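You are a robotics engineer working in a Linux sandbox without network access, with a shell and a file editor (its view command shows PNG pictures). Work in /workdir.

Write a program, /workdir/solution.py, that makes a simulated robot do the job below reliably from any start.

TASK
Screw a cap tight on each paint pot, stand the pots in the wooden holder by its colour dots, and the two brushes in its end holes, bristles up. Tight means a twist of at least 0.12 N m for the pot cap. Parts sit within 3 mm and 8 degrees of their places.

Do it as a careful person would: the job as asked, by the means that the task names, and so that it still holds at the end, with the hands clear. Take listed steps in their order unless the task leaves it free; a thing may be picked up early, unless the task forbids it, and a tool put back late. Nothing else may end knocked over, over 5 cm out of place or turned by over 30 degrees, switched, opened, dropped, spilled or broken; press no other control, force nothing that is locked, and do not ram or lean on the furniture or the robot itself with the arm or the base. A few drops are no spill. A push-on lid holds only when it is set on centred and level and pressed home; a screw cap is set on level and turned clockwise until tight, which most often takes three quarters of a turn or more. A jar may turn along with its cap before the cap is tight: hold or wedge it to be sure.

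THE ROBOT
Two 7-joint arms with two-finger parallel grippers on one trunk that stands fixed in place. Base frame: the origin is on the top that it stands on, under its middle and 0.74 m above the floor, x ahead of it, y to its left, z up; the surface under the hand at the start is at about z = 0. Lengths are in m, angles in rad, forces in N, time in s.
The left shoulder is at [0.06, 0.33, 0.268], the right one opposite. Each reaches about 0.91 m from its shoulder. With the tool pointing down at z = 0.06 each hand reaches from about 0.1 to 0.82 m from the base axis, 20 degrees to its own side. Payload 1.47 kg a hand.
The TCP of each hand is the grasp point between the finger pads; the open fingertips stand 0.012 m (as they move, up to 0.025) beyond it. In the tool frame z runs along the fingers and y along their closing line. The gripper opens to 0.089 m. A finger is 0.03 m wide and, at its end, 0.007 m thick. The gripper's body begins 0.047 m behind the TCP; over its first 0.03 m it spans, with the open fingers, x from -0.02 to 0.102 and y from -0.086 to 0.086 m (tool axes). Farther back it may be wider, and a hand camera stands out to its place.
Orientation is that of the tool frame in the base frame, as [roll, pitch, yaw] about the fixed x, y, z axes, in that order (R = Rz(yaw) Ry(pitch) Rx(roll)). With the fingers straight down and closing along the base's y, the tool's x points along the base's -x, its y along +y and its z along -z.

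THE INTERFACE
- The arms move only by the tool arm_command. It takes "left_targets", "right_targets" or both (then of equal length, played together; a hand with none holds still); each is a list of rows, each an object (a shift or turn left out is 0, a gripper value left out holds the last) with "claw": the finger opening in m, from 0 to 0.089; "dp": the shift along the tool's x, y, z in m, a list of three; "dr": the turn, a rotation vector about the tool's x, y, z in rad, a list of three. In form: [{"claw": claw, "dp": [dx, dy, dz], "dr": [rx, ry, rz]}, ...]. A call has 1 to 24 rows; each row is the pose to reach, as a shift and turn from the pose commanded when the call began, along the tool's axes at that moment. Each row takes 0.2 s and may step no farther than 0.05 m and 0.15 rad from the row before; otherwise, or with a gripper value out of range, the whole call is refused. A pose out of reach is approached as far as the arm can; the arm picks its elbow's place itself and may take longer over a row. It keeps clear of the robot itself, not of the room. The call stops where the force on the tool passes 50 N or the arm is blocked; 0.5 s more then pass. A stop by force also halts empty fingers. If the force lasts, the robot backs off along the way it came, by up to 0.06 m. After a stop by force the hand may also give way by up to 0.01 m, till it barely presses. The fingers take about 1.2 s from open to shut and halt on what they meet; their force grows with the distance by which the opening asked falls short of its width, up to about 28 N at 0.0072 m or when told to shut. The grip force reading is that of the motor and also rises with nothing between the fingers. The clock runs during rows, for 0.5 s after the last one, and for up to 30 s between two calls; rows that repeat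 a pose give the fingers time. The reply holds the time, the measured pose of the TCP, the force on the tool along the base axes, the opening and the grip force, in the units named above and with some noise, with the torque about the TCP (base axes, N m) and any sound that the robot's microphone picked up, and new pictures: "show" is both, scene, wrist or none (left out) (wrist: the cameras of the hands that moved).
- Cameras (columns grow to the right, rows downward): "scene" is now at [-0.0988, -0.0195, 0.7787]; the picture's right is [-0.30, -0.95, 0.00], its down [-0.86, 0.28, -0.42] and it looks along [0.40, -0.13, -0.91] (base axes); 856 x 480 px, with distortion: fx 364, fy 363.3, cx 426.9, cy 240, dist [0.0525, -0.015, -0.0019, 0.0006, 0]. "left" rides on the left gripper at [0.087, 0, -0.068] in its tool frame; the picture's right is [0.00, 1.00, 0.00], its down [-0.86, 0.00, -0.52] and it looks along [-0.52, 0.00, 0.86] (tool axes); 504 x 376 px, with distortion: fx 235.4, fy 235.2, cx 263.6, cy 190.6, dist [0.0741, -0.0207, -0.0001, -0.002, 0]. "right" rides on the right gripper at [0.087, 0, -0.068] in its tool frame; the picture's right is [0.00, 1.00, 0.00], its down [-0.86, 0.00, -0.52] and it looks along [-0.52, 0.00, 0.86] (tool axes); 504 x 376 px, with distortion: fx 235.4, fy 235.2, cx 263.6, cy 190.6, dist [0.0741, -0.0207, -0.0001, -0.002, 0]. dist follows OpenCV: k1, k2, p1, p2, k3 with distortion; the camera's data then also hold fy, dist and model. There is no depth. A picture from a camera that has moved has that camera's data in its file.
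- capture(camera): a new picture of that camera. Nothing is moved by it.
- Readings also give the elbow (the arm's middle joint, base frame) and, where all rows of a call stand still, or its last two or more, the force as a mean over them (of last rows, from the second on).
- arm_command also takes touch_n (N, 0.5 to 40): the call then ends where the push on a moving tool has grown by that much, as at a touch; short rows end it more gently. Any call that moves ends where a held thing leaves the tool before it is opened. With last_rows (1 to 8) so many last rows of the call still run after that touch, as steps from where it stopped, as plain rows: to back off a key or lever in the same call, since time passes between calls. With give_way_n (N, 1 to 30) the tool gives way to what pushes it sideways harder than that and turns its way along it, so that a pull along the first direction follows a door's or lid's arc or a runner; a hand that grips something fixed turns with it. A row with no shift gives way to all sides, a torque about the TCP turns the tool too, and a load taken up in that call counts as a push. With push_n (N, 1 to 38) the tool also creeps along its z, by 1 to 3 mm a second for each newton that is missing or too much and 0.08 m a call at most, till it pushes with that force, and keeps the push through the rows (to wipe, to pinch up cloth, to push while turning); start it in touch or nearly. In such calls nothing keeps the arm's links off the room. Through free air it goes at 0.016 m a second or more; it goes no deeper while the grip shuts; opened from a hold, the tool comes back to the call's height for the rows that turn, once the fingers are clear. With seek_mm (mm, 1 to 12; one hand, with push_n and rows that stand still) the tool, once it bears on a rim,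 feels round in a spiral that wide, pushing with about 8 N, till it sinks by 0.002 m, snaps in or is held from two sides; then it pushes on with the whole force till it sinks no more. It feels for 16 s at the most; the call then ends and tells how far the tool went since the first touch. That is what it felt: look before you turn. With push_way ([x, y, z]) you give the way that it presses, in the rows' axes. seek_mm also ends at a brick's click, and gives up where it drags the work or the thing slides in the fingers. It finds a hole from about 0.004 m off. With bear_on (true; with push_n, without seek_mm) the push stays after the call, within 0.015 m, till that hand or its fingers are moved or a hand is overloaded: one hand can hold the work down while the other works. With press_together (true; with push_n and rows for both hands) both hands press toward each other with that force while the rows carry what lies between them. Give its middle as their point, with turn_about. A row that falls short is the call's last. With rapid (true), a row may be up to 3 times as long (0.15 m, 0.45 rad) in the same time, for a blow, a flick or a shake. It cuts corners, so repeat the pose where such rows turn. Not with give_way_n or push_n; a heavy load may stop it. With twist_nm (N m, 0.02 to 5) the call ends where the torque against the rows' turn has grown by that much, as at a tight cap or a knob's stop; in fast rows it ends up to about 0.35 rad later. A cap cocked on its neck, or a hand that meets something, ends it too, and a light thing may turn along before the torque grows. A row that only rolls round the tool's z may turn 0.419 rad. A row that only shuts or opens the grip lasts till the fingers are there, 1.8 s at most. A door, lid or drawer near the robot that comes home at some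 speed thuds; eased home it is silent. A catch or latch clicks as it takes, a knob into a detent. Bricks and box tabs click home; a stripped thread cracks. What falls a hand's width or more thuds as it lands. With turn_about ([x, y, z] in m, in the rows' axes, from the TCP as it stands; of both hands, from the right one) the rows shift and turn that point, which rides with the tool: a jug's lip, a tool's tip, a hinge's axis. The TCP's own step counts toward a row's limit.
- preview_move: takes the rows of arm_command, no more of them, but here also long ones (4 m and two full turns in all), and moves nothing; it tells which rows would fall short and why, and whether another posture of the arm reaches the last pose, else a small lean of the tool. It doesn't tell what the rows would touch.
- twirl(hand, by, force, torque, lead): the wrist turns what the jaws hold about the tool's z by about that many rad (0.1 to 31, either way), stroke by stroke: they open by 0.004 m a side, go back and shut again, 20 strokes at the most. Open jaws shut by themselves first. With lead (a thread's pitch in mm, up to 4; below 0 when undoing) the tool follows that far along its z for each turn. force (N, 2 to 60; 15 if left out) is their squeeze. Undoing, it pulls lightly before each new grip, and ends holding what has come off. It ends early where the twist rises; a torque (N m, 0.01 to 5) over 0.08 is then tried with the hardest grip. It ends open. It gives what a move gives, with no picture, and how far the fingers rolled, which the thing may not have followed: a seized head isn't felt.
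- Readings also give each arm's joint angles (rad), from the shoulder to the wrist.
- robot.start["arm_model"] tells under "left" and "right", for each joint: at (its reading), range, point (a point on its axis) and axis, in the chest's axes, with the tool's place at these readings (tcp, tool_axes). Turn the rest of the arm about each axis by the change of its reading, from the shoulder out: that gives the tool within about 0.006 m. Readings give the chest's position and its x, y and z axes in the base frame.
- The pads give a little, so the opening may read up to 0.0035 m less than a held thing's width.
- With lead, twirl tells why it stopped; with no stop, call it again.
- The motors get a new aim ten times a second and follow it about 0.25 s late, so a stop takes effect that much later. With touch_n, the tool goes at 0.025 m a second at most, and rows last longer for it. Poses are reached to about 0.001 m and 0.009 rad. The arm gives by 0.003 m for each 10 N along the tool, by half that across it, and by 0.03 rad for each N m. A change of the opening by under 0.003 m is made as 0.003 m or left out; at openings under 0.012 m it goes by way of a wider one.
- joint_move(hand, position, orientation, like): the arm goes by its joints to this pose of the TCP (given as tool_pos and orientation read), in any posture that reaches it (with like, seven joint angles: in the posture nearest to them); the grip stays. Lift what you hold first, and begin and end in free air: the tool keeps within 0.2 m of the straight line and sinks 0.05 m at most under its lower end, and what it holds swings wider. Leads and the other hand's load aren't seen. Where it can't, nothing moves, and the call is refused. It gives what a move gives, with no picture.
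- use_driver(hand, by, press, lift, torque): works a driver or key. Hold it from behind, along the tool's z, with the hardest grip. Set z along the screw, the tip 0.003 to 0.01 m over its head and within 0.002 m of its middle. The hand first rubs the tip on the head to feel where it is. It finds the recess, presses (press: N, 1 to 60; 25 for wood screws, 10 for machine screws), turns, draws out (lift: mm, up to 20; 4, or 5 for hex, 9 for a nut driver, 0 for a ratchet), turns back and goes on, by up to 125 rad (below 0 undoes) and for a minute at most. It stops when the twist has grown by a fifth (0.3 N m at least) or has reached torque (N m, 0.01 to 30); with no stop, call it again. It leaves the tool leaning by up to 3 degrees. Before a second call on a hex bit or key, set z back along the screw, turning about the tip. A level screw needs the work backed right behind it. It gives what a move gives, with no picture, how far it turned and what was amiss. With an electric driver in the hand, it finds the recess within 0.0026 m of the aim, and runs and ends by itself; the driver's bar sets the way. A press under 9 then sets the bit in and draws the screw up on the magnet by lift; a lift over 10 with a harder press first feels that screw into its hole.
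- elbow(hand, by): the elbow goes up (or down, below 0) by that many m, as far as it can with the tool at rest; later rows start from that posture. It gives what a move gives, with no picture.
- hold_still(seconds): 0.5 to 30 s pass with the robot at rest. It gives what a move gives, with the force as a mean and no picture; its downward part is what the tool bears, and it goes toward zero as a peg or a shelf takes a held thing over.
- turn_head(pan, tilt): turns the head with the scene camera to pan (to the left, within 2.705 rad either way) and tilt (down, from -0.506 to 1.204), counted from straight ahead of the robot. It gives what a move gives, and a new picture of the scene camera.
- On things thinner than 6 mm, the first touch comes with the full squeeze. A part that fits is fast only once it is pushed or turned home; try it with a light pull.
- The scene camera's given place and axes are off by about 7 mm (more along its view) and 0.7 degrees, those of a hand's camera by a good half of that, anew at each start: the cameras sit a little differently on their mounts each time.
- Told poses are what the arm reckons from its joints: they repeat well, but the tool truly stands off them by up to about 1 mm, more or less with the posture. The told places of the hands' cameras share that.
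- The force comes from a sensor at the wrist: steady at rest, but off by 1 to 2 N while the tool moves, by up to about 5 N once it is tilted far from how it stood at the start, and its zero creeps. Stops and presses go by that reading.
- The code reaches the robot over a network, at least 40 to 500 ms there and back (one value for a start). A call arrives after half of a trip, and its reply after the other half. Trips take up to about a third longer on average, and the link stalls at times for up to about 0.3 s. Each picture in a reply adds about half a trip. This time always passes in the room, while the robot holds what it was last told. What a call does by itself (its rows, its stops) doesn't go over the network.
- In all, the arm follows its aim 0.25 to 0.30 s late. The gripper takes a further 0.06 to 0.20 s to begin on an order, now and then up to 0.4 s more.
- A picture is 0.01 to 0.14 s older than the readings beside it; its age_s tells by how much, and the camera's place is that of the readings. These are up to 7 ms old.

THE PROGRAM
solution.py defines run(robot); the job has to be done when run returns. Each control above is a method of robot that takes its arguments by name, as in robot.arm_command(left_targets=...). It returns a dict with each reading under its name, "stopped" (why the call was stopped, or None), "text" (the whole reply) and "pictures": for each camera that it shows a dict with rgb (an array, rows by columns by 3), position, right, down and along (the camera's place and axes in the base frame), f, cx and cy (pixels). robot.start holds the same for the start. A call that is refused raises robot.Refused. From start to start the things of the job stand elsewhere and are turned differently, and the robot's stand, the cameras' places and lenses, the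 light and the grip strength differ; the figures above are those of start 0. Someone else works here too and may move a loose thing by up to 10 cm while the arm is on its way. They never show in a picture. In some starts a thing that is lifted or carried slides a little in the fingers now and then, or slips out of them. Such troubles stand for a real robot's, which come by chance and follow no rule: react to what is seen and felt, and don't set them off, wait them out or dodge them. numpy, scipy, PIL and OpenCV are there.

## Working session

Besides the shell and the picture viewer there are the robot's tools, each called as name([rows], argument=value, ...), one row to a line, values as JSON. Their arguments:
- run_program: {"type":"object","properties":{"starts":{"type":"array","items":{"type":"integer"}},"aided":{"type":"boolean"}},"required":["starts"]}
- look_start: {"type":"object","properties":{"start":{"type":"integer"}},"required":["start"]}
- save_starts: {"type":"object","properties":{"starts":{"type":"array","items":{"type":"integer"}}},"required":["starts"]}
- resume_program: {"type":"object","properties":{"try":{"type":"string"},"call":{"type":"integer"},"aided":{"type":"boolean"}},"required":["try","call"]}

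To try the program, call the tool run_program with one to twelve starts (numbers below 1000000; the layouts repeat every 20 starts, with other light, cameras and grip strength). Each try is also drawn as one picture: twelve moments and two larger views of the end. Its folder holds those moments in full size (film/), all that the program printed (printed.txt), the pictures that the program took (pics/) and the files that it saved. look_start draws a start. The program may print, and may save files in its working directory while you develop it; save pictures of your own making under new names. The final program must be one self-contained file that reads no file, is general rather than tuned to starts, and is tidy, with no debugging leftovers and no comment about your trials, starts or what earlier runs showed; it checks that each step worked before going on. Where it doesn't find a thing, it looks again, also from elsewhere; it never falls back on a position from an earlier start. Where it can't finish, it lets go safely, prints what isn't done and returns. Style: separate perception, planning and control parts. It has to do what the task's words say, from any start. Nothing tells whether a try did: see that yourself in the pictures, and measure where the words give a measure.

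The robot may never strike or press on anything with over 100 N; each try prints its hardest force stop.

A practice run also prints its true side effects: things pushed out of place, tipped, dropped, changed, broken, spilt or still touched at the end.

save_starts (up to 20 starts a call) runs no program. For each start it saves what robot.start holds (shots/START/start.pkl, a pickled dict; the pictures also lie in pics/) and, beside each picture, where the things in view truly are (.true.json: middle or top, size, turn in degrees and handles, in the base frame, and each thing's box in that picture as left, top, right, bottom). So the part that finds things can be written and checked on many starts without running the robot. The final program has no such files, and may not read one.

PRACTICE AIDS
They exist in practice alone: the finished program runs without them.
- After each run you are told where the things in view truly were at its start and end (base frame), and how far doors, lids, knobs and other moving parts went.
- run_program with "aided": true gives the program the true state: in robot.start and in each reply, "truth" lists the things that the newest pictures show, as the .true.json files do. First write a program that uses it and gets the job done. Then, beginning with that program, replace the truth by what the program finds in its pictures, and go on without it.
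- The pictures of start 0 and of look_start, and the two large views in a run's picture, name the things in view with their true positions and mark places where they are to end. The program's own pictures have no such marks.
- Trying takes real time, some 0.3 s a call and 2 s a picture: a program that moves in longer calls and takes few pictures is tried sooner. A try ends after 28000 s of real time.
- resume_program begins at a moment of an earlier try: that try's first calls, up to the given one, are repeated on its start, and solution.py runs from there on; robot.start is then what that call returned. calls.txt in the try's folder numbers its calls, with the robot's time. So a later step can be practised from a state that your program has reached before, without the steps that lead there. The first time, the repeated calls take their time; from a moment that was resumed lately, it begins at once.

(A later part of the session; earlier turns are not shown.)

```bash
cd /workdir; cat src/c_shape.py src/d_holder.py
```

```text
class Shape:
    """A turned part, about the z axis through its middle.

    The profile lists its rings from the foot to the top as (radius, height, colour of the band
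    that leads up to the ring); a band without a colour is not used to recognise the part.
    `marked` are the heights of those rings that show as a line on its face; the fingers take it
    between the heights `held`.
    """

    def __init__(self, profile, marked, held):
        rings = np.array([(0.0, 0.0)] + [ring[:2] for ring in profile])
        self.radius, self.length = rings.max(0)
        self.marked = np.isin(rings[:, 1], marked)
        self.rings = rings - [0.0, self.length / 2]
        self.normals = unit(np.diff(rings, axis=0))[:, ::-1] * [1, -1]
        self.colours = [colour for _, _, colour in profile]
        self.skin = self._skin()
        self.held = np.array(held) - self.length / 2
        self.width = 2 * self.radius
        self.hull = np.concatenate([radius * spokes(24) + height * UP for radius, height in self.rings[1:-1]])

    def _skin(self):
        """For each colour: points spread over its bands, and their normals scaled by the area they stand for."""
        skin = {}
        for low, high, normal, colour in zip(self.rings, self.rings[1:], self.normals, self.colours):
            slant = norm(high - low)
            rows = math.ceil(slant / 0.009)
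            for radius, height in low + (np.arange(rows)[:, None] + 0.5) / rows * (high - low) if colour else ():
                out = spokes(max(5, round(radius / 0.0013)))
                area = math.tau * radius * slant / rows / len(out)
                skin.setdefault(colour, []).append(
                    np.c_[radius * out + height * UP, area * (normal[0] * out + normal[1] * UP)])
        return {colour: np.hsplit(np.concatenate(parts), 2) for colour, parts in skin.items()}

    def reach_down(self, axis):
        """How far its lowest point lies under its middle."""
        level = math.sqrt(max(0.0, 1 - axis[2] ** 2))
        return float(np.max(self.rings[:, 0] * level - self.rings[:, 1] * axis[2]))

    def outline(self, eye):
        """Its contour and the lines on its face as seen from a point."""
        parts = []
        for index, (radius, height) in enumerate(self.rings[1:-1], 1):
            out = spokes(max(16, round(radius / 0.0004)))
            points = radius * out + height * UP
            outward, upward = np.sum((eye - points) * out, -1), eye[2] - height
            (r0, h0), (r1, h1) = self.normals[index - 1:index + 1]
            lower, upper = self.colours[index - 1:index + 1]
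            below, above = r0 * outward + h0 * upward > 0, r1 * outward + h1 * upward > 0
            convex = r0 * h1 - h0 * r1 > 0
            for keep, inward, step in (
                    (convex & below & ~above, h0 * out - r0 * UP, colour_step("mat", lower)),
                    (convex & above & ~below, r1 * UP - h1 * out, colour_step("mat", upper)),
                    (self.marked[index] & above & below, r1 * UP - h1 * out, colour_step(lower, upper))):
                if keep.any():
                    parts.append(Outline(points, out[:, [1, 0, 2]] * [-1, 1, 0], inward, 0 * out + step).only(keep))
        for low, high, normal, colour in zip(self.rings, self.rings[1:], self.normals, self.colours):
            count = min(round(norm(high - low) / 0.002), 20)
            cos = (low[0] - normal[1] * (eye[2] - low[1]) / max(normal[0], 1e-9)) / max(norm(eye[:2]), 1e-9)
            for side in (1, -1) if count > 1 and abs(cos) < 0.95 else ():
                out = heading(azimuth_of(eye) + side * math.acos(cos))
                ends = low[0] * out + low[1] * UP, high[0] * out + high[1] * UP
                parts.append(segment(*ends, count, -out, colour_step("mat", colour)))
        outline = Outline.join(parts)
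        steps = np.arange(0.001, min(self.length, 0.05), 0.002)[:, None, None]
        way = outline.points + steps * unit(eye - outline.points)
        hull = np.interp(way[..., 2], self.rings[1:-1, 1], self.rings[1:-1, 0], left=0.0, right=0.0)
        return outline.only(~np.any(np.hypot(way[..., 0], way[..., 1]) < hull - 0.0003, axis=0))

    def match(self, view, centres, axes):
        """For each of many poses: how well the picture's colours agree, and the share of the part in sight."""
        agreed, seen, facing = np.zeros((3, len(centres)))
        for colour, (points, normals) in self.skin.items():
            points = centres[:, None] + points @ axes.transpose(0, 2, 1)
            area = np.sum((normals @ axes.transpose(0, 2, 1)) * unit(view.pos - centres)[:, None], -1).clip(0)
            shown = area * view.shows(points)
            agreed += np.sum(shown * view.like(colour, points), 1)
            seen += shown.sum(1)
            facing += area.sum(1)
        return agreed / np.maximum(seen, 0.5 * facing + 1e-12), seen / (facing + 1e-12)

    def agreement(self, views, poses):
        """The mean match of each pose over the better half of the pictures that would show it."""
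        match, seen = np.array([self.match(view, *stacked(poses)) for view in views]).transpose(1, 2, 0)
        count = np.maximum((np.sum(seen > 0.4, 1) + 1) // 2, 1)
        return np.cumsum(-np.sort(-match, 1), 1)[np.arange(len(poses)), count - 1] / count

    def best_of(self, views, poses):
        """The pose that the colours in all the pictures agree with best."""
        match, seen = np.array([self.match(view, *stacked(poses)) for view in views]).transpose(1, 2, 0)
        return poses[np.argmax(np.sum((match - 0.5) * seen ** 2, 1))]

    def lengthwise(self, views, pose):
        """The best pose along the same line, either way round."""
        shifts = np.arange(-0.55 * self.length, 0.55 * self.length, 0.002)
        return self.best_of(views, [Pose.along(pose.pos + shift * pose.z, way * pose.z)
                                    for way in (1, -1) for shift in shifts])

    def polished(self, views, pose, shift, tilt):
        """The best pose nearby, found in ever smaller steps."""
        steps = np.random.default_rng(0).normal(size=(5, 48, 2, 3)) * 0.65 ** np.arange(5)[:, None, None, None]
        for trials in steps:
            pose = self.best_of(views, [pose] + [pose.shifted(shift * a).turned(tilt * b) for a, b in trials])
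        return pose

    def fit(self, views, guess, shift, tilt, axes=np.eye(3), reaches=(6, 4, 2.5, 1.5)):
        """The pose near a guess at which the outline fits, and its Fit.

        The guess is thought to be off by `shift` along and by `tilt` about the given axes.
        """
        def pose_at(values):
            return guess.turned(axes @ values[3:]).shifted(axes @ values[:3])

        def staging(values):
            pose = pose_at(values)
            return [(view, pose) for view in views]

        spread = np.r_[np.broadcast_to(shift, 3), np.broadcast_to(tilt, 3)] + 1e-6
        fit = fit_outline(self.outline, staging, np.zeros(6), spread, reaches)
        return pose_at(fit.values), fit


class Stage(IntEnum):
    OPEN = 0
    CAPPED = 1       # the cap rests on the neck
    SCREWED = 2      # the cap is run down its thread


def pot_shape(paint, stage):
    body = [(0.0141, 0.0, paint), (0.0159, 0.0017, paint), (0.0159, 0.0188, paint), (0.0159, 0.0266, "black"),
            (0.0159, 0.029, paint), (0.0138, 0.0322, paint)]
    if stage == Stage.OPEN:
        top = [(0.0138, 0.0438, "white"), (0.0122, 0.04385, "white"), (0.0, 0.0439, paint)]
        return Shape(body + top, marked=(0.0188, 0.0266, 0.0322, 0.04385), held=(0.015, 0.029))
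    rim = 0.0372 if stage == Stage.CAPPED else 0.0333
    top = [(0.0138, rim, None), (0.017, rim, None), (0.017, rim + 0.0129, "cap"), (0.0, rim + 0.013, "cap")]
    return Shape(body + top, marked=(0.0188, 0.0266, rim + 0.0129), held=(rim, rim + 0.013))


POTS = {(paint, stage): pot_shape(paint, stage) for paint in PAINTS for stage in Stage}
CAP = Shape([(0.017, 0.0, "cap"), (0.017, 0.0129, "cap"), (0.0, 0.013, "cap")], marked=(0.0129,), held=(0.0, 0.013))
BRUSH = Shape([(0.0046, 0.0, "green"), (0.0061, 0.0024, "green"), (0.0061, 0.0988, "green"), (0.0054, 0.0989, None),
               (0.0054, 0.1173, None), (0.0059, 0.127, "bristle"), (0.0041, 0.137, "bristle"),
               (0.0017, 0.1403, "bristle"), (0.0, 0.1404, None)], marked=(0.0988, 0.1173), held=(0.045, 0.081))


def level_grid(x_range, y_range, z, cell):
    return np.stack(np.broadcast_arrays(np.arange(*x_range, cell)[:, None], np.arange(*y_range, cell), z), -1)


def seen_colour(views, colour, points):
    """How much each point looks like a colour, as a mean over the pictures that show it."""
    shown = np.array([view.shows(points) for view in views])
    return np.sum(shown * [view.like(colour, points) for view in views], 0) / np.maximum(shown.sum(0), 1)


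def find_rectangle(image, grid, size, yaws, border):
    """The pose of the rectangle that has the most of an image just inside its edge and the least just outside."""
    cell = grid[1, 0, 0] - grid[0, 0, 0]
    reach = cell * math.ceil((norm(size) / 2 + border) / cell)
    offsets = level_grid((-reach, reach + cell / 2), (-reach, reach + cell / 2), 0.0, cell)
    found = []
    for yaw in yaws:
        outside = np.max(np.abs(offsets @ turn(yaw * UP))[..., :2] - size / 2, -1)
        kernel = np.select([outside > border, outside > 0, outside > -border], [0.0, -1.0, 1.0], 0.2)
        score = cv2.filter2D(image.astype(np.float32), -1, kernel, borderType=cv2.BORDER_CONSTANT)
        found.append((score.max(), level_pose(*grid.reshape(-1, 3)[score.argmax()], yaw)))
    return max(found, key=lambda item: item[0])[1]


class Fixture:
    """Something that lies level at a known height."""
    pose: Pose

    def outline(self, eye):
        raise NotImplementedError

    def moved(self, values):
        return self.pose.turned(values[2] * UP).shifted(at_height(values, 0.0))

    def refit(self, views, shift, reaches=(6, 4, 2.5, 1.5)):
        """Corrects the pose, which may be off by `shift`; returns the support in the pictures."""
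        fit = fit_outline(self.outline, lambda values: [(view, self.moved(values)) for view in views],
                          np.zeros(3), (shift, shift, 6 * shift), reaches)
        self.pose = self.moved(fit.values)
        return fit.support


@dataclass(eq=False)
class Mat(Fixture):
    """The cutting mat; its frame lies in the middle of its top. The leaflet stands on its far part."""
    pose: Pose
    leaflet_foot: float = 0.0

    @classmethod
    def find(cls, views):
        grid = level_grid((0.0, 1.0), (-0.7, 0.7), MAT_TOP, 0.005)
        mat = cls(find_rectangle(seen_colour(views, "mat", grid), grid, MAT_SIZE, np.radians(range(-30, 31, 2)), 0.02))
        if mat.refit(views, 0.006) < 0.3:
            return None
        strips = level_grid((-MAT_SIZE[0] / 2, MAT_SIZE[0] / 2), (-0.17, 0.17), 0.0, 0.002)
        bare = seen_colour(views, "mat", mat.pose.place(strips)).mean(1) > 0.35
        mat.leaflet_foot = float(np.max(strips[bare, 0, 0], initial=0.0))
        return mat

    def outline(self, eye):
        parts, half = [], at_height(MAT_SIZE / 2, 0.0)
        for out, across in ((-X, Y), (Y, X), (-Y, X)):
            middle = out * half - MAT_TOP * UP * (eye @ out > np.abs(out) @ half)
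            parts.append(segment(middle - across * half, middle + across * half, 60, -out, (-1.0, -0.6, -0.55)))
        return Outline.join(parts)

    @property
    def solid(self):
        return Solid(self.pose.shifted(-MAT_TOP * UP), (*MAT_SIZE / 2, MAT_TOP))

    @property
    def leaflet(self):
        face = self.pose @ Pose(self.leaflet_foot * X, turn(LEAFLET_LEAN * Y))
        half = np.array([0.1, LEAFLET_WIDTH / 2, (LEAFLET_TOP - MAT_TOP) / math.cos(LEAFLET_LEAN) / 2])
        return Solid(Pose(face.place(half * [1, 0, 1]), face.axes), tuple(half))


@dataclass(eq=False)
class Holder(Fixture):
    """The wooden holder; its frame lies in the middle of its top."""
    pose: Pose
    paints: list = field(default_factory=list)      # the colour of each socket's dot

    @classmethod
    def find(cls, views, mat, paints=None):
        """Looks for the holder on the mat, and reads the order of its dots unless that is known."""
        views = [view.among([mat.leaflet]) for view in views]
        grid = level_grid((0.0, 0.8), (-0.6, 0.6), HOLDER_TOP, 0.003)
        image = (seen_colour(views, "wood", grid) - 0.5 * seen_colour(views, "mat", grid)) * (mat.solid.distance(grid) < 0.1)
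        pose = find_rectangle(image, grid, HOLDER_SIZE[:2], np.radians(range(-90, 90, 2)), 0.012)
        trials = []
        for holder in (cls(pose), cls(pose.turned(math.pi * UP))):
            support = holder.refit(views, 0.004)
            dots = holder.pose.place(DOTS[:, None] + 0.003 * spokes(8))
            likeness = np.array([seen_colour(views, paint, dots).mean(1) for paint in PAINTS]).T
            order = [list(PAINTS).index(paint) for paint in paints] if paints else linear_sum_assignment(-likeness)[1]
            holder.paints = [list(PAINTS)[index] for index in order]
            trials.append((support * likeness[range(len(DOTS)), order].mean(), holder))
        merit, holder = max(trials, key=lambda trial: trial[0])
        return holder if merit > 0.05 else None

    def outline(self, eye):
        darker, to_wood = (-1, -1, -1), (1.0, 0.6, 0.2)
        parts = [circle(c, 0.0168, 36, darker) for c in SOCKETS] + [circle(c, 0.0065, 16, darker) for c in END_HOLES]
        parts += [circle(c, 0.008, 20, np.array(PAINTS[paint]) - WOOD_RGB) for c, paint in zip(DOTS, self.paints)]
        depth, width = HOLDER_SIZE[:2] / 2
        for side in (1, -1):
            parts.append(segment(side * depth * X + width * Y, side * depth * X - width * Y, 60, -side * X, to_wood))
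            parts.append(segment(side * width * Y + depth * X, side * width * Y - depth * X, 14, -side * Y, to_wood))
        return Outline.join(parts)

    @property
    def solid(self):
        return Solid(self.pose.shifted(-HOLDER_SIZE[2] / 2 * UP), tuple(HOLDER_SIZE / 2))


def hand_camera_mount(views, mat, rough):
    """How a hand's camera sits on its mount, from pictures of the holder from several sides; None if they disagree."""
    def fit_from(holder):
        return fit_outline(holder.outline,
                           lambda values: [(view.remounted(values[:6]), holder.moved(values[6:])) for view in views],
                           np.zeros(9), [0.005] * 3 + [0.008] * 3 + [0.01, 0.01, 0.02], (14, 12, 10, 7, 5, 3, 2, 1.5))

    guesses = itertools.chain([rough], (Holder.find([view], mat, rough.paints) for view in views))
    return next((fit.values[:6] for fit in map(fit_from, filter(None, guesses)) if fit.support > 0.75), None)


def scene_camera_mount(view, fixtures, shift):
    """How the scene camera sits on its mount, from things whose places are known and that it sees about `shift` off."""
    def outline(eye):
        return Outline.join([item.outline(item.pose.local(eye)).placed(item.pose) for item in fixtures])

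    start = np.r_[view.told_axes @ -shift, np.zeros(3)]
    return fit_outline(outline, lambda values: [(view.remounted(values), level_pose(0, 0, 0))],
                       start, [0.01] * 3 + [0.015] * 3).values
```

```bash
cd /workdir; cat src/e_world.py src/f_chain.py
```

```text
@dataclass(eq=False)
class Thing:
    """A cap, a brush, or a pot, which goes by the name of its paint."""
    name: str
    pose: Pose = None
    stage: Stage = None

    def __str__(self):
        return f"{self.name} pot" if self.name in PAINTS else self.name

    @property
    def shape(self):
        return POTS[self.name, self.stage] if self.name in PAINTS else CAP if self.name == "cap" else BRUSH

    @property
    def foot(self):
        return self.pose.pos - self.shape.length / 2 * self.pose.z

    @property
    def solid(self):
        return Solid(self.pose, (self.shape.radius, self.shape.radius, self.shape.length / 2), cylinder=True)

    def restage(self, stage):
        foot, self.stage = self.foot, stage
        self.pose = self.pose.shifted(foot - self.foot)


@dataclass
class Seat:
    """A place to stand a thing: where its foot goes, in the frame of the host, and how far under the rim that is."""
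    host: object
    foot: np.ndarray
    depth: float = 0.0

    @staticmethod
    def in_holder(holder, hole):
        return Seat(holder, hole - HOLE_DEPTH * UP, HOLE_DEPTH)

    @staticmethod
    def on_pot(pot):
        return Seat(pot, (pot.shape.length / 2 - NECK_DEPTH) * UP, NECK_DEPTH)

    def pose_for(self, shape):
        return level_pose(*self.host.pose.place(self.foot) + shape.length / 2 * UP)

    def holds(self, thing):
        return norm(thing.foot - self.host.pose.place(self.foot)) < 0.003 and thing.pose.tilt < math.radians(7)


def colour_spots(view, colour, grid):
    """The points of a level grid round which the picture shows the most of a colour, best first."""
    image = cv2.GaussianBlur(view.like(colour, grid) * view.shows(grid).astype(np.float32), (0, 0), 1.5)
    peaks = (image == cv2.dilate(image, np.ones((9, 9)))) & (image > 0.4)
    return grid[peaks][np.argsort(-image[peaks])][:12]


def likely_pose(views, view, shape, spot):
    """The way of standing or lying near a spot in one picture that the colours agree with best; None if none."""
    steps = np.arange(-0.015, 0.016, 0.003)
    standing = [level_pose(x, y, 0.0) for x, y in itertools.product(steps, steps)]
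    lying = [Pose.along(along * way + across * np.cross(UP, way), way)
             for way in spokes(48 if shape is BRUSH else 16) for across in (-0.004, 0.0, 0.004)
             for along in np.arange(-0.4 * shape.length, 0.4 * shape.length, 0.006)]
    guesses = []
    for poses, bonus in ((standing, 0.05), (lying, 0.0)):
        lowest = shape.reach_down(poses[0].z)
        centres, axes = stacked(poses)
        centres += view.slide(spot, MAT_TOP + lowest + 0.004)
        match = shape.match(view, centres, axes)[0]
        if match.max() > 0.45:
            best = match.argmax()
            heights = lowest + np.arange(0.0, 0.06, 0.003)
            poses = [Pose(centre, axes[best]) for centre in view.slide(centres[best], heights)]
            guesses += zip(shape.agreement(views, poses) + bonus - 0.5 * heights, poses)
    return max(guesses, key=lambda guess: guess[0])[1] if guesses else None


class World:
    """What is known about the kit."""

    def __init__(self):
        self.mat = self.holder = None
        self.things = []
        self.rests = []          # the blocks on which the brushes lay

    def named(self, name):
        return [thing for thing in self.things if thing.name == name]

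    def missing(self):
        capped = sum(bool(thing.stage) for thing in self.things)
        return len(self.things) + capped < 2 * len(PAINTS) + len(END_HOLES)

    def solids(self, without=()):
        """Everything that stands on the mat and the table."""
        return [item.solid for item in (self.holder, *self.things) if item not in without] + [self.mat.leaflet]

    def ground_gap(self, points):
        return np.minimum(points[..., 2], self.mat.solid.distance(points))

    def floor_under(self, point):
        if self.holder.solid.distance(at_height(point, MAT_TOP)) < 1e-4:
            holes = self.holder.pose.place(np.r_[SOCKETS, END_HOLES])
            return HOLDER_TOP - HOLE_DEPTH * any(apart(point, hole) < 0.004 for hole in holes)
        return MAT_TOP * (self.mat.solid.distance(at_height(point, 0.0)) < 0)

    def take_stock(self, views):
        """Finds all pots, brushes and loose caps anew."""
        self.things = []
        for paint in PAINTS:
            self._find(views, [Thing(paint, stage=stage) for stage in Stage], paint, 1, SOCKETS)
        self._find(views, [Thing("brush")], "green", len(END_HOLES), END_HOLES)
        self._find(views, [Thing("cap")], "cap", len(PAINTS) - sum(bool(t.stage) for t in self.things), [])
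        self.rests = self.rests or [
            Solid(level_pose(*at_height(brush.foot + along * brush.pose.z, 0.013), azimuth_of(brush.pose.z)),
                  (0.004, 0.014, 0.013))
            for brush in self.named("brush") if 0.02 < brush.pose.pos[2] < 0.03 for along in (0.012, 0.095)]

    def _find(self, views, kinds, colour, count, holes):
        """Adds up to `count` things, each of one of these kinds, in or out of their holes."""
        views = [view.among(self.solids()) for view in views]
        grid = self.mat.pose.place(level_grid((-0.45, MAT_SIZE[0] / 2), (-0.45, 0.45), 0.013, 0.003))
        found = []

        def consider(guesses):
            trials = [(*self._judge(views, kind.shape, pose), kind) for kind, pose in guesses if pose]
            if trials:
                merit, pose, kind = max(trials, key=lambda trial: trial[0])
                found.append((merit, Thing(kind.name, pose, kind.stage)))

        for hole in holes:
            consider((kind, Seat.in_holder(self.holder, hole).pose_for(kind.shape)) for kind in kinds)
        for view in views:
            for spot in colour_spots(view, colour, grid):
                if not any(merit > 0.6 and thing.solid.distance(view.slide(spot, np.arange(0, 0.16, 0.004))).min() < 0.004
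                           for merit, thing in found):
                    consider((kind, likely_pose(views, view, kind.shape, spot)) for kind in kinds)
        for merit, thing in sorted(found, key=lambda item: -item[0]):
            if merit > 0.45 and len(self.named(thing.name)) < count and all(
                    other.solid.distance(thing.pose.pos) > 0.004 for other in self.things):
                self.things.append(thing)

    def _judge(self, views, shape, guess):
        """Fits a shape near a guess; returns how well it explains the pictures, and its pose."""
        showing = [view for view in views if shape.match(view, *stacked([guess]))[0][0] > 0.35]
        if not showing or shape.agreement(views, [guess])[0] < 0.45:
            return 0.0, guess
        if shape is BRUSH:
            guess = shape.lengthwise(showing, shape.polished(showing, guess, 0.003, 0.06))
        rough = shape.polished(showing, guess, 0.002, 0.004 / shape.length) if len(views) > 1 else guess
        trials = [shape.fit(showing, rough, 0.003, 0.15, reaches=(4, 2.5, 1.5))]
        if shape is CAP or guess.tilt < 0.3:
            level = self.floor_under(rough.pos) + shape.length / 2
            trials.append(shape.fit(showing, level_pose(*showing[0].slide(rough.pos, level)), (0.003, 0.003, 0.0), 0.0))
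        if shape is CAP and max(fit.support for _, fit in trials) < 0.85:
            trials += [shape.fit(showing, level_pose(*rough.pos).turned(0.45 * axis), 0.003, 0.2) for axis in spokes(5)]
        pose, fit = max(trials, key=lambda trial: trial[1].support + 0.06 * (trial[0].tilt < 1e-3)
                        + 0.25 * self._at_rest(shape, trial[0], views[0].screens))
        if shape is CAP:
            pose = Pose.along(pose.pos, pose.z * np.sign(pose.z[2]))
        return math.sqrt(fit.support * shape.agreement(views, [pose])[0]), pose

    def _at_rest(self, shape, pose, others):
        """Whether a thing could stay so: it is borne on all sides of its middle and sunk into nothing."""
        if pose.tilt < 1e-3 and self.floor_under(pose.pos) == HOLDER_TOP - HOLE_DEPTH:
            return True
        hull = pose.place(shape.hull)
        gap = np.min([self.ground_gap(hull)] + [solid.distance(hull) for solid in others], 0)
        borne = (hull[gap < 0.002] - pose.pos) @ spokes(12).T
        return bool(gap.min() > -0.003 and np.all(np.max(borne, 0, initial=-1.0) > -0.004))

    def track(self, view, item, screens=()):
        """Measures the holder or a thing anew in a close picture, near where it was."""
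        view = view.among([*self.solids(without=[item]), *screens])
        if item is self.holder:
            if item.refit([view], 0.003) < 0.5:
                raise Setback("the holder is not where it was")
            return
        steps = np.arange(-0.012, 0.013, 0.002)
        shifts = np.array([(x, y, 0.0) for x, y in itertools.product(steps, steps)])
        match = item.shape.match(view, *stacked([item.pose.shifted(shift) for shift in shifts]))[0]
        guess = item.pose.shifted(shifts[np.argmax(match - 8 * np.linalg.norm(shifts, axis=1))])
        merit, pose = self._judge([view], item.shape, guess)
        if merit < 0.5:
            raise Setback(f"the {item} is not where it was")
        item.pose = pose


def grip_in_view(view, shape, grip):
    """The pose in the tool's frame of the thing between the fingers, near where it was; None if it is not seen."""
    slides = np.arange(-0.015, 0.016, 0.003)
    pivot = grip.pos + shape.held.mean() * grip.z
    grips = [grip.turned(angle * Y, pivot).shifted([x, 0.0, z])
             for x, z, angle in itertools.product(slides, slides, np.arange(-0.45, 0.46, 0.15))]
    match = shape.match(view, *stacked([view.tool @ other for other in grips]))[0]
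    trials = []
    for start, bonus in ((grip, 0.05), (grips[match.argmax()], 0.0)):
        pose, fit = shape.fit([view], view.tool @ start, (0.003, 0.0004, 0.003), (0.015, 0.1, 0.015), view.tool.axes)
        trials.append((math.sqrt(fit.support * shape.agreement([view], [pose])[0]) + bonus, pose))
    merit, pose = max(trials, key=lambda trial: trial[0])
    return view.tool.inverse() @ pose if merit > 0.45 else None


# ======================================================================================
# Planning
# ======================================================================================

OUTWARD = {"left": 1, "right": -1}
OTHER = {"left": "right", "right": "left"}
# The part of each joint's range that plans use, and the zone at its ends that they shun.
JOINT_LOW = np.array([-2.8, -1.3, -2.8, 0.9, -2.8, -0.6, -2.95])
JOINT_HIGH = np.array([2.8, 1.5, 2.8, 3.06, 2.8, 2.8, 2.95])
JOINT_SHUN = np.array([0.5, 0.4, 0.5, 0.4, 0.5, 0.8, 0.7])
WRIST_ROLL = 2.7            # how far the last joint may go in a stroke of screwing
JUMP_HEIGHT = 0.17          # moves by the joints begin and end at least this high
HEAD_POST = [Solid(level_pose(0, 0, 0.04), (0.057, 0.057, 0.045), cylinder=True),
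             Solid(level_pose(-0.03, 0, 0.098), (0.11, 0.032, 0.018)),
             Solid(level_pose(0, 0, 0.45), (0.045, 0.045, 0.35), cylinder=True)]
WALL_BESIDE_MAT = 0.33      # on the right there is a wall, on the left a neighbour's low things
HAND_BODY = np.array([(0.0, y, -0.072, 0.03) for y in (-0.058, -0.03, 0.0, 0.03, 0.058)]
                     + [(0.05, 0.0, -0.08, 0.033), (0.085, 0.0, -0.078, 0.033)]
                     + [(0.0, 0.0, z, 0.055) for z in (-0.11, -0.15, -0.2, -0.25)])
FOREARM = np.array([(share, 0.06) for share in (0.0, 0.25, 0.5, 0.75, 1.0)])      # share of its length, radius
UPPER_ARM = np.array([(0.0, -0.01, 0.058), (0.45, 0.0, 0.055), (0.7, 0.0, 0.055), (0.95, 0.0, 0.055)]
                     + [(share, 0.07, 0.052) for share in (0.0, 0.2, 0.4)])     # share, offset to the side, radius
FINGERS_BULK = np.array([(0.0, y, z, 0.025) for y in (-0.035, 0.035) for z in (-0.03, 0.0)])


def hand_spheres(opening):
    """The hand as spheres (x, y, z, radius) in the tool's frame; the fingers are points."""
    fingers = [(x, side * (opening / 2 + out), fingertip(opening) - behind, 0.0)
               for side in (1, -1) for behind in (0.0, 0.012, 0.024, 0.04, 0.06)
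               for out in (0.0, finger_thickness(behind)) for x in np.linspace(-1, 1, 5) * FINGER_HALF_WIDTH]
    return np.r_[fingers, HAND_BODY]


def load_spheres(shape, grip):
    heights = np.linspace(-0.5, 0.5, 2 + int(shape.length / 0.02)) * shape.length
    points = (heights[:, None, None] * UP + shape.radius * spokes(10)).reshape(-1, 3)
    return np.c_[grip.place(points), np.zeros(len(points))]


class Chain:
    """The kinematics of one arm; all methods work on many postures at once."""

    def __init__(self, start, side):
        model = start["arm_model"][side]
        chest = Pose(np.array(start["chest position"]), np.array(start["chest axes"]).T)
        self.zero = np.array(model["at"])
        self.pivots = chest.place(np.array(model["point"]))
        self.spindles = unit(np.array(model["axis"]) @ chest.axes.T)
        self.tool = chest @ Pose(np.array(model["tcp"]), np.array(model["tool_axes"]).T)
        self.shoulder = self.pivots[0]
        self.column = [Solid(level_pose(*at_height(self.shoulder, height / 2)), (radius, radius, height / 2), True)
                       for radius, height in ((0.066, 0.02), (0.056, 0.33))]

    def forward(self, joints):
        """The tool's positions and axes, and a point on and the direction of each joint's axis."""
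        shift, spin = np.zeros((len(joints), 3)), np.tile(np.eye(3), (len(joints), 1, 1))
        pivots, spindles = [], []
        for pivot, spindle, angles in zip(self.pivots, self.spindles, (joints - self.zero).T):
            pivots.append(spin @ pivot + shift)
            spindles.append(spin @ spindle)
            spin = spin @ Rotation.from_rotvec(np.outer(angles, spindle)).as_matrix()
            shift = pivots[-1] - spin @ pivot
        return spin @ self.tool.pos + shift, spin @ self.tool.axes, np.stack(pivots, 1), np.stack(spindles, 1)

    def poses(self, joints):
        return [Pose(*pose) for pose in zip(*self.forward(np.array(joints))[:2])]

    def solve(self, tools, seeds, free_elbow=False):
        """The joint angles near the seeds for these tool poses, and which of them were reached."""
        pos, axes = stacked(tools)
        joints = np.array(seeds, float)
        for _ in range(30):
            at, facing, pivots, spindles = self.forward(joints)
            miss = np.c_[pos - at, 0.15 * np.cross(facing, axes, axis=1).sum(2)]
            reached = (np.linalg.norm(miss, axis=1) < 1e-4) & (np.sum(facing * axes, (1, 2)) > 2)
            if reached.all():
                break
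            rates = np.concatenate([np.cross(spindles, at[:, None] - pivots), 0.3 * spindles], 2)
            rates[:, 2] *= free_elbow
            step = (rates @ np.linalg.solve(rates.transpose(0, 2, 1) @ rates + 1e-4 * np.eye(6), miss[..., None]))[..., 0]
            joints += step / np.maximum(np.abs(step).max(1, keepdims=True) / 0.4, 1)
        return joints, reached

    def posture(self, tools):
        """For each tool pose the easiest posture with the elbow up, and its strain (infinite if there is none)."""
        pos, axes = stacked(tools)
        wrist = pos - 0.25 * axes[:, :, 2] - self.shoulder
        trials = []
        for forearm_roll in (0.0, 1.7, -1.7) if np.min(-axes[:, 2, 2]) < 0.8 else (0.0,):
            seeds = np.tile([0.0, 0.0, 0.0, 2.3, forearm_roll, 1.0, 0.0], (len(tools), 1))
            seeds[:, 0] = self.spindles[0, 2] * np.arctan2(wrist[:, 1], wrist[:, 0])
            _, facing, _, spindles = self.forward(seeds)
            sine = np.einsum("nij,ni->n", np.cross(facing[:, :, :2], axes[:, :, :2], axis=1), spindles[:, 6])
            seeds[:, 6] = np.arctan2(sine, np.sum(facing[:, :, :2] * axes[:, :, :2], (1, 2)))
            joints, reached = self.solve(tools, seeds)
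            joints = wrap(joints)
            trials.append((joints, np.where(reached, self.strain(joints), np.inf)))
        joints, strain = (np.array(part) for part in zip(*trials))
        best = strain.argmin(0), range(len(tools))
        return joints[best], strain[best]

    @staticmethod
    def strain(joints):
        margin = np.minimum(joints - JOINT_LOW, JOINT_HIGH - joints)
        strain = np.sum(ramp(margin, JOINT_SHUN, 0.0) ** 2, -1) + 0.05 * np.abs(joints[..., 4])
        return np.where(margin.min(-1) > 0, strain, np.inf)

    def spheres(self, joints, on_tool):
        """Centres and radii of spheres that cover the hand, the forearm and, last, the upper arm."""
        pos, axes, pivots, spindles = self.forward(joints)
        shoulder, elbow, wrist = pivots[:, 1], pivots[:, 3], pivots[:, 5]
        links = ([wrist + share * (elbow - wrist) for share, _ in FOREARM]
                 + [shoulder + share * (pivots[:, 2] - shoulder) + out * spindles[:, 1] for share, out, _ in UPPER_ARM])
        centres = np.concatenate([pos[:, None] + on_tool[:, :3] @ axes.transpose(0, 2, 1), np.stack(links, 1)], 1)
        return centres, np.r_[on_tool[:, 3], FOREARM[:, -1], UPPER_ARM[:, -1]]
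```

```bash
cd /workdir; cat src/g_plan.py src/h_arm.py
```

```text
@dataclass(eq=False)
class Reach:
    """A tool pose that one arm can take."""
    side: str
    tool: Pose
    joints: np.ndarray
    cost: float
    opening: float
    sweep: float = 0.0       # how far the hand can turn clockwise from there


def cheapest(reaches, what):
    best = min(reaches, key=lambda reach: reach.cost, default=None)
    if best is None or not np.isfinite(best.cost):
        raise Setback(f"there is no way to {what}")
    return best


def raised(pose, height):
    """The pose, lifted to a height if it is lower."""
    return pose.shifted(max(0.0, height - pose.pos[2]) * UP)


def drawn_back(tool, height):
    """The tool pose, raised to a height: along its own axis if the fingers point down more than sideways."""
    way = tool.z / tool.z[2] if tool.z[2] < -0.6 else UP
    return tool.shifted(max(0.0, height - tool.pos[2]) * way)


def filled_in(postures):
    """Close-set postures along a path on which the joints turn evenly from one posture to the next."""
    return np.concatenate([np.linspace(a, b, 2 + int(np.abs(b - a).sum() / 0.06)) for a, b in zip(postures, postures[1:])])


class Planner:
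    """Chooses hands, grasps and paths. It reads the world and the arms' readings, and moves nothing."""

    def __init__(self, start, world, arms):
        self.world, self.arms = world, arms
        self.chains = {side: Chain(start, side) for side in arms}
        self.failed = []         # reaches that were tried in vain
        self.parks = {}
        self.choose_parks()

    def choose_parks(self):
        """Where each hand waits: ahead of its shoulder and, once the mat is known, well beside that."""
        for side, chain in self.chains.items():
            beside = OUTWARD[side] * (self.world.mat.pose.pos[1] - chain.shoulder[1]) + 0.46 if self.world.mat else 0.0
            place = chain.shoulder + 0.28 * X + OUTWARD[side] * np.clip(beside, 0.06, 0.24) * Y
            tool = Pose(at_height(place, 0.25), hand_axes(0.0))
            self.parks[side] = Reach(side, tool, chain.posture([tool])[0][0], 0.0, WIDE_OPEN)

    # ----- clearances

    def gaps(self, side, joints, on_tool, other_joints, without=()):
        """For each posture: the least gap to the ground, and the least gap to anything else."""
        centres, radii = self.chains[side].spheres(joints, on_tool)
        world, other = self.world, self.chains[OTHER[side]]
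        if world.mat is None:
            return np.full((2, len(joints)), 1.0)
        gap = np.full(centres.shape[:2], 1.0)
        for solid in world.solids(without) + world.rests + HEAD_POST + other.column:
            gap = np.minimum(gap, solid.distance(centres))
        x, y, z = np.moveaxis(world.mat.pose.local(centres), -1, 0)
        beside = MAT_SIZE[1] / 2 + WALL_BESIDE_MAT
        gap = np.minimum.reduce([gap, MAT_SIZE[0] / 2 - x, y + beside, np.maximum(beside - y, z - 0.15)])
        (others,), other_radii = other.spheres(other_joints[None], np.r_[HAND_BODY, FINGERS_BULK])
        for centre, radius in zip(others, other_radii):
            gap = np.minimum(gap, np.linalg.norm(centres - centre, axis=-1) - radius)
        hand = slice(len(on_tool))
        for solid in self.chains[side].column:
            gap[:, hand] = np.minimum(gap[:, hand], solid.distance(centres[:, hand]))
        for index in range(-len(UPPER_ARM), 0):
            to_link = np.linalg.norm(centres[:, hand] - centres[:, [index]], axis=-1) - radii[index]
            gap[:, hand] = np.minimum(gap[:, hand], to_link)
        return (world.ground_gap(centres) - radii).min(1), (gap - radii).min(1)

    def appraise(self, side, tools, opening, without=()):
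        """A Reach for each tool pose, which is entered from above; the other arm is taken to be parked."""
        chain, hand = self.chains[side], hand_spheres(opening)
        joints, cost = chain.posture(tools)
        for share in (0.0, 0.2, 0.55, 1.0):
            live = np.flatnonzero(np.isfinite(cost))
            if len(live):
                poses = [drawn_back(tools[i], tools[i].pos[2] + share * (JUMP_HEIGHT - tools[i].pos[2])) for i in live]
                above, reached = chain.solve(poses, joints[live])
                ground, gap = self.gaps(side, above, hand, self.parks[OTHER[side]].joints, without)
                free = reached & np.isfinite(chain.strain(above)) & (ground > 0.001) & (gap > 0.001)
                cost[live] += np.where(free, 0.7 * ramp(gap, 0.012, 0.0) ** 2, np.inf)
        cost += 0.03 * np.abs(joints - self.arms[side].joints).sum(1)
        for old in self.failed:
            pos, axes = stacked(tools)
            alike = ramp(np.sum(axes * old.tool.axes, (1, 2)), 2.2, 3.0) * (np.linalg.norm(pos - old.tool.pos, axis=1) < 0.03)
            cost += (old.side == side) * 0.8 * alike
        return [Reach(side, tool, angles, price + (math.pi - tool.tilt), opening)
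                for tool, angles, price in zip(tools, joints, cost)]

    # ----- taking and placing

    def grasps(self, thing):
        """Ways to take a thing: (lean against its axis, tool pose, cost of the hold)."""
        shape, tip = thing.shape, fingertip(thing.shape.width)
        frame = Pose.along(thing.pose.pos + shape.held.mean() * thing.pose.z, thing.pose.z)
        contacts = np.array([(x, 0.0, tip - depth) for x in (0.0, 0.008, -0.008)
                             for depth in (0.009, 0.007, 0.0045, 0.003, 0.0015)])
        tips = np.array([(x, side * (shape.width / 2 + out), tip) for side in (1, -1) for out in (0.0, 0.013)
                         for x in np.linspace(-1, 1, 7) * FINGER_HALF_WIDTH])
        band = np.arange(*(shape.held - shape.held.mean()), 0.0005)
        for lean in np.radians((65, 75) if shape is BRUSH else (0, 15, -15, 30, -30, 45, -45, 60)):
            line = contacts[:, None] + band[:, None] * hand_axes(0.0, lean)[2]
            on_pad = 0.0005 * np.sum((line[..., 2] < tip) & (np.abs(line[..., 0]) < 0.0135), 1)
            weakness = 2 * ramp(on_pad, 0.013, 0.0) + 40 * np.abs(contacts[:, 0]) + 10 * (contacts[:, 2] - contacts[0, 2])
            for azimuth in np.radians(range(0, 360, 15)):
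                axes = frame.axes @ hand_axes(azimuth, lean)
                if axes[2, 2] > -math.cos(math.radians(50)) or abs(axes[2, 1]) > 0.55:
                    continue
                origins = frame.pos - contacts @ axes.T
                points = origins[:, None] + tips @ axes.T
                gap = np.minimum(self.world.ground_gap(points), self.world.holder.solid.distance(points)).min(1)
                costs = np.where((gap > 0.0015) & (on_pad > 0.004), weakness, np.inf)
                if np.isfinite(costs.min()):
                    yield lean, Pose(origins[costs.argmin()], axes), costs.min()

    def placings(self, side, shape, grip, seat):
        """Reaches that stand a thing, held so, on a seat."""
        target = seat.pose_for(shape).shifted(0.004 * UP * (seat.depth == 0))
        tools = [target.turned(yaw * UP) @ grip.inverse() for yaw in np.radians(range(0, 360, 15))]
        without = [seat.host] if isinstance(seat.host, Thing) else []
        return self.appraise(side, tools, shape.width + 0.012, without)

    def transfer(self, thing, seat):
        """The best Reach to take a thing with, so that the same hand can stand it on a seat."""
        grasps = list(self.grasps(thing))
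        choices = []
        for side, spare in itertools.product(self.arms if grasps else (), (0.018, 0.009)):
            picks = self.appraise(side, [tool for _, tool, _ in grasps], thing.shape.width + spare, [thing])
            places = {}
            for (lean, tool, weakness), pick in zip(grasps, picks):
                if np.isfinite(pick.cost):
                    if lean not in places:
                        places[lean] = self.placings(side, thing.shape, tool.inverse() @ thing.pose, seat)
                    pick.cost += weakness + 0.4 * (spare < 0.01) + min(
                        place.cost + 0.08 * abs(place.joints[6] - pick.joints[6]) for place in places[lean])
                    choices.append(pick)
        return cheapest(choices, f"move the {thing}")

    def free_seat(self):
        """A place on the mat with room round it, that both hands reach."""
        mat = self.world.mat
        spots = level_grid((0.035 - MAT_SIZE[0] / 2, mat.leaflet_foot), (-0.24, 0.24), 0.0, 0.01).reshape(-1, 3)
        points = mat.pose.place(spots + 0.01 * UP)
        room = np.min([solid.distance(points) for solid in self.world.solids() + self.world.rests], 0)
        awkward = sum(np.abs(np.linalg.norm((points - chain.shoulder)[:, :2], axis=1) - 0.42) for chain in self.chains.values())
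        return Seat(mat, spots[np.argmax(np.minimum(room, 0.06) - 0.1 * awkward)])

    # ----- screwing

    def windings(self, side, pos, without, longest):
        """Reaches from which a hand, fingers down round a cap at `pos`, can turn clockwise."""
        step = math.radians(10)
        ring = self.appraise(side, [Pose(pos, hand_axes(-step * i)) for i in range(36)], CAP.width + 0.008, without)
        for first, start in enumerate(ring):
            worst = start.cost
            for count in range(1, int(longest / step) + 1):
                last, now = ring[(first + count - 1) % 36], ring[(first + count) % 36]
                worst = max(worst, now.cost)
                if not np.isfinite(worst) or max(abs(now.joints[6]), abs(last.joints[6])) > WRIST_ROLL:
                    break
                cost = worst + 0.2 * start.cost + longest / (count * step)
                yield Reach(side, start.tool, start.joints, cost, start.opening, count * step)

    def screwing(self, pot):
        """The best Reach to screw down the cap of a standing pot from."""
        pos = pot.pose.pos + (pot.shape.held[0] - 0.002 + fingertip(CAP.width)) * UP
        return cheapest([reach for side in self.arms for reach in self.windings(side, pos, [pot], 3.3)],
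                        f"turn the cap of the {pot}")

    def vise(self, side, pot, grip):
        """Where one hand holds a pot by its cap, in the air, so that the other can take its body from the side."""
        for height in (0.16, 0.19, 0.22):
            foot = np.array([0.27, 0.05 * OUTWARD[side], height])
            if np.isfinite(self.steadying(OTHER[side], foot, 0.0).cost):
                pos = foot + (grip.pos[2] + pot.shape.length / 2) * UP
                return cheapest(self.windings(side, pos, [], 1.6), f"hold up the {pot}")
        raise Setback(f"there is no room to tighten the {pot}")

    def steadying(self, side, foot, back):
        """The Reach that takes a pot's body from the side, below the other hand's fingers, or stands `back` from it."""
        axes = hand_axes(OUTWARD[side] * math.pi / 2, math.radians(-80))
        tool = Pose(foot + 0.010 * UP - (0.012 + back) * axes[:, 2], axes)
        return self.appraise(side, [tool], 0.06)[0]

    # ----- looking and travelling

    def viewpoint(self, side, point, azimuth):
        """The Reach, fingers down over a point, with the camera as near to an azimuth as can be; None if there is none."""
        offsets = (0.0, 0.3, -0.3, 0.6, -0.6)
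        reaches = self.appraise(side, [Pose(point, hand_axes(azimuth + offset)) for offset in offsets], WIDE_OPEN)
        return next((reach for reach in reaches if reach.cost < 1.5), None)

    def route(self, side, goal, goal_joints, lowest):
        """A clear path that rises to at least `lowest`, swings over, and comes down to the goal.

        Returns the postures of the swing, between which the joints turn evenly.
        """
        arm, chain = self.arms[side], self.chains[side]
        on_tool = hand_spheres(arm.opening)
        if arm.load:
            on_tool = np.r_[on_tool, load_spheres(arm.load.thing.shape, arm.load.grip)]
        start, end = chain.solve([arm.tool, goal], [arm.joints, goal_joints])[0]
        heights = [lowest] + [height for height in np.arange(0.11, 0.33, 0.035) if height > lowest]
        trials = []
        for detour, height in itertools.product((None, 0 * X, -0.05 * X, 0.05 * X), heights):
            ends = [drawn_back(arm.tool, height), drawn_back(goal, height)]
            (first,), up = chain.solve(ends[:1], [arm.joints], free_elbow=True)
            (last,), over = chain.solve(ends[1:], [end])
            stops, across = [first, last], True
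            if detour is not None:
                middle = Pose((ends[0].pos + ends[1].pos) / 2 + detour, chain.poses([(first + last) / 2])[0].axes)
                (via,), across = chain.solve([middle], [(first + last) / 2])
                stops.insert(1, via)
            if up and over and across:
                gap = np.minimum(*self.gaps(side, filled_in([start, *stops, end]), on_tool, self.arms[OTHER[side]].joints))
                if gap.min() > min(0.012, gap[0], gap[-1]) - 0.001:
                    return stops
                trials.append((gap.min(), stops))
        gap, stops = max(trials, key=lambda trial: trial[0], default=(0.0, None))
        if gap < 0.002:
            raise Setback("there is no clear path")
        return stops


# ======================================================================================
# Control
# ======================================================================================


@dataclass
class Load:
    """A thing in a hand: its pose in the tool's frame, and the Reach with which it was taken."""
    thing: Thing
    grip: Pose
    origin: Reach


def rows_along(poses, step, angle=0.13):
    """Evenly spaced poses along a path, without its first."""
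    rows = [max(norm(b.pos - a.pos) / step, turn_between(a, b) / angle) + 1e-9 for a, b in zip(poses, poses[1:])]
    marks = np.r_[0.0, np.cumsum(rows)]
    places = np.interp(np.linspace(0, marks[-1], math.ceil(marks[-1]) + 1)[1:], marks, range(len(poses)))
    legs = np.minimum(places.astype(int), len(poses) - 2)
    return [between(poses[leg], poses[leg + 1], place - leg) for leg, place in zip(legs, places)]


class Rig:
    """The robot's controls and its latest readings."""

    def __init__(self, robot):
        self.robot, self.reading = robot, robot.start
        self.arms = {side: Arm(self, side) for side in OUTWARD}
        self.scene_mount = np.zeros(6)

    def call(self, control, **arguments):
        try:
            reply = getattr(self.robot, control)(**arguments)
        except self.robot.Refused as refusal:
            raise Setback(f"{control} was refused: {refusal}") from refusal
        if "left_tool_pos" in reply:
            self.reading = reply
        return reply

    def look(self):
        return View(self.call("capture", camera="scene")["pictures"]["scene"], self.scene_mount)


class Arm:
    """One arm with its hand and camera. `aim` is the pose last commanded."""

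    def __init__(self, rig, side):
        self.rig, self.side = rig, side
        self.aim = self.tool
        self.load = None
        self.mount = np.zeros(6)
        self._tool_from_camera = self._camera(rig.reading["pictures"][side]).inverse() @ self.tool

    def _read(self, name):
        return np.array(self.rig.reading[f"{self.side}_{name}"], float)

    @staticmethod
    def _camera(picture):
        axes = Rotation.from_matrix(np.array([picture[k] for k in ("right", "down", "along")]).T).as_matrix()
        return Pose(np.array(picture["position"], float), axes)

    @property
    def tool(self):
        return Pose(self._read("tool_pos"), Rotation.from_euler("xyz", self._read("orientation")).as_matrix())

    @property
    def joints(self):
        return self._read("joint angles")

    @property
    def opening(self):
        return float(self._read("grip_width"))

    @property
    def twist(self):
        return float(self._read("moment")[2])

    def look(self):
        picture = self.rig.call("capture", camera=self.side)["pictures"][self.side]
        return View(picture, self.mount, self._camera(picture) @ self._tool_from_camera, self.opening)

    def command(self, rows, **options):
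        return self.rig.call("arm_command", **{f"{self.side}_targets": rows}, **options)

    def follow(self, poses, **options):
        """Plays poses, one a row. Returns False if a touch or a twist, asked for in the options, ended it."""
        while poses:
            count = 1 + sum(1 for _ in itertools.takewhile(lambda pose: turn_between(self.aim, pose) < 2.9, poses[1:24]))
            steps = [self.aim.inverse() @ pose for pose in poses[:count]]
            reply = self.command([{"dp": step.pos.tolist(), "dr": turn_of(step.axes).tolist()} for step in steps], **options)
            self.aim, poses = poses[count - 1], poses[count:]
            if not self._arrived(reply, bool(options)):
                return False
        return True

    def _arrived(self, reply, may_stop):
        stopped = reply["stopped"]
        short = "out of reach" in reply["text"] or norm(self.tool.pos - self.aim.pos) > 0.012
        if stopped or short:
            self.aim = self.tool
        if self.load and not self.holds(self.load.thing.shape):
            raise Setback(f"the {self.load.thing} slipped out of the fingers")
        if "left the tool" in (stopped or ""):
            raise Setback(f"what the {self.side} hand held has slipped")
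        if (stopped and not may_stop) or (short and not stopped):
            raise Setback(f"the {self.side} arm did not get there: {stopped or 'out of reach'}")
        return not stopped

    def move(self, *poses, step=0.035, **options):
        """Goes along straight lines."""
        return self.follow(rows_along([self.aim, *poses], step), **options)

    def corrected(self, goal):
        """The aim that brings the tool to a goal if it stays as far off its aim as it is now."""
        return goal @ (self.tool.inverse() @ self.aim)

    def jump(self, goal, joints):
        """Goes by the joints, into this posture."""
        reply = self.rig.call("joint_move", hand=self.side, position=goal.pos.tolist(), like=joints.tolist(),
                              orientation=Rotation.from_matrix(goal.axes).as_euler("xyz").tolist())
        self.aim = goal
        self._arrived(reply, False)

    def open(self, opening):
        self.load = None
        if abs(self.opening - opening) > 0.002:
            self.command([{"claw": float(min(opening, WIDE_OPEN))}])

    def holds(self, shape):
        return -0.0035 < self.opening - shape.width < 0.002

    def clasp(self, shape):
        self.command([{"claw": 0.0}])
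        if self.opening > shape.width + 0.002:
            self.command([{}, {}])
        if not self.holds(shape):
            raise Setback(f"the {self.side} fingers shut to {self.opening:.4f} m, not on what was meant")
```

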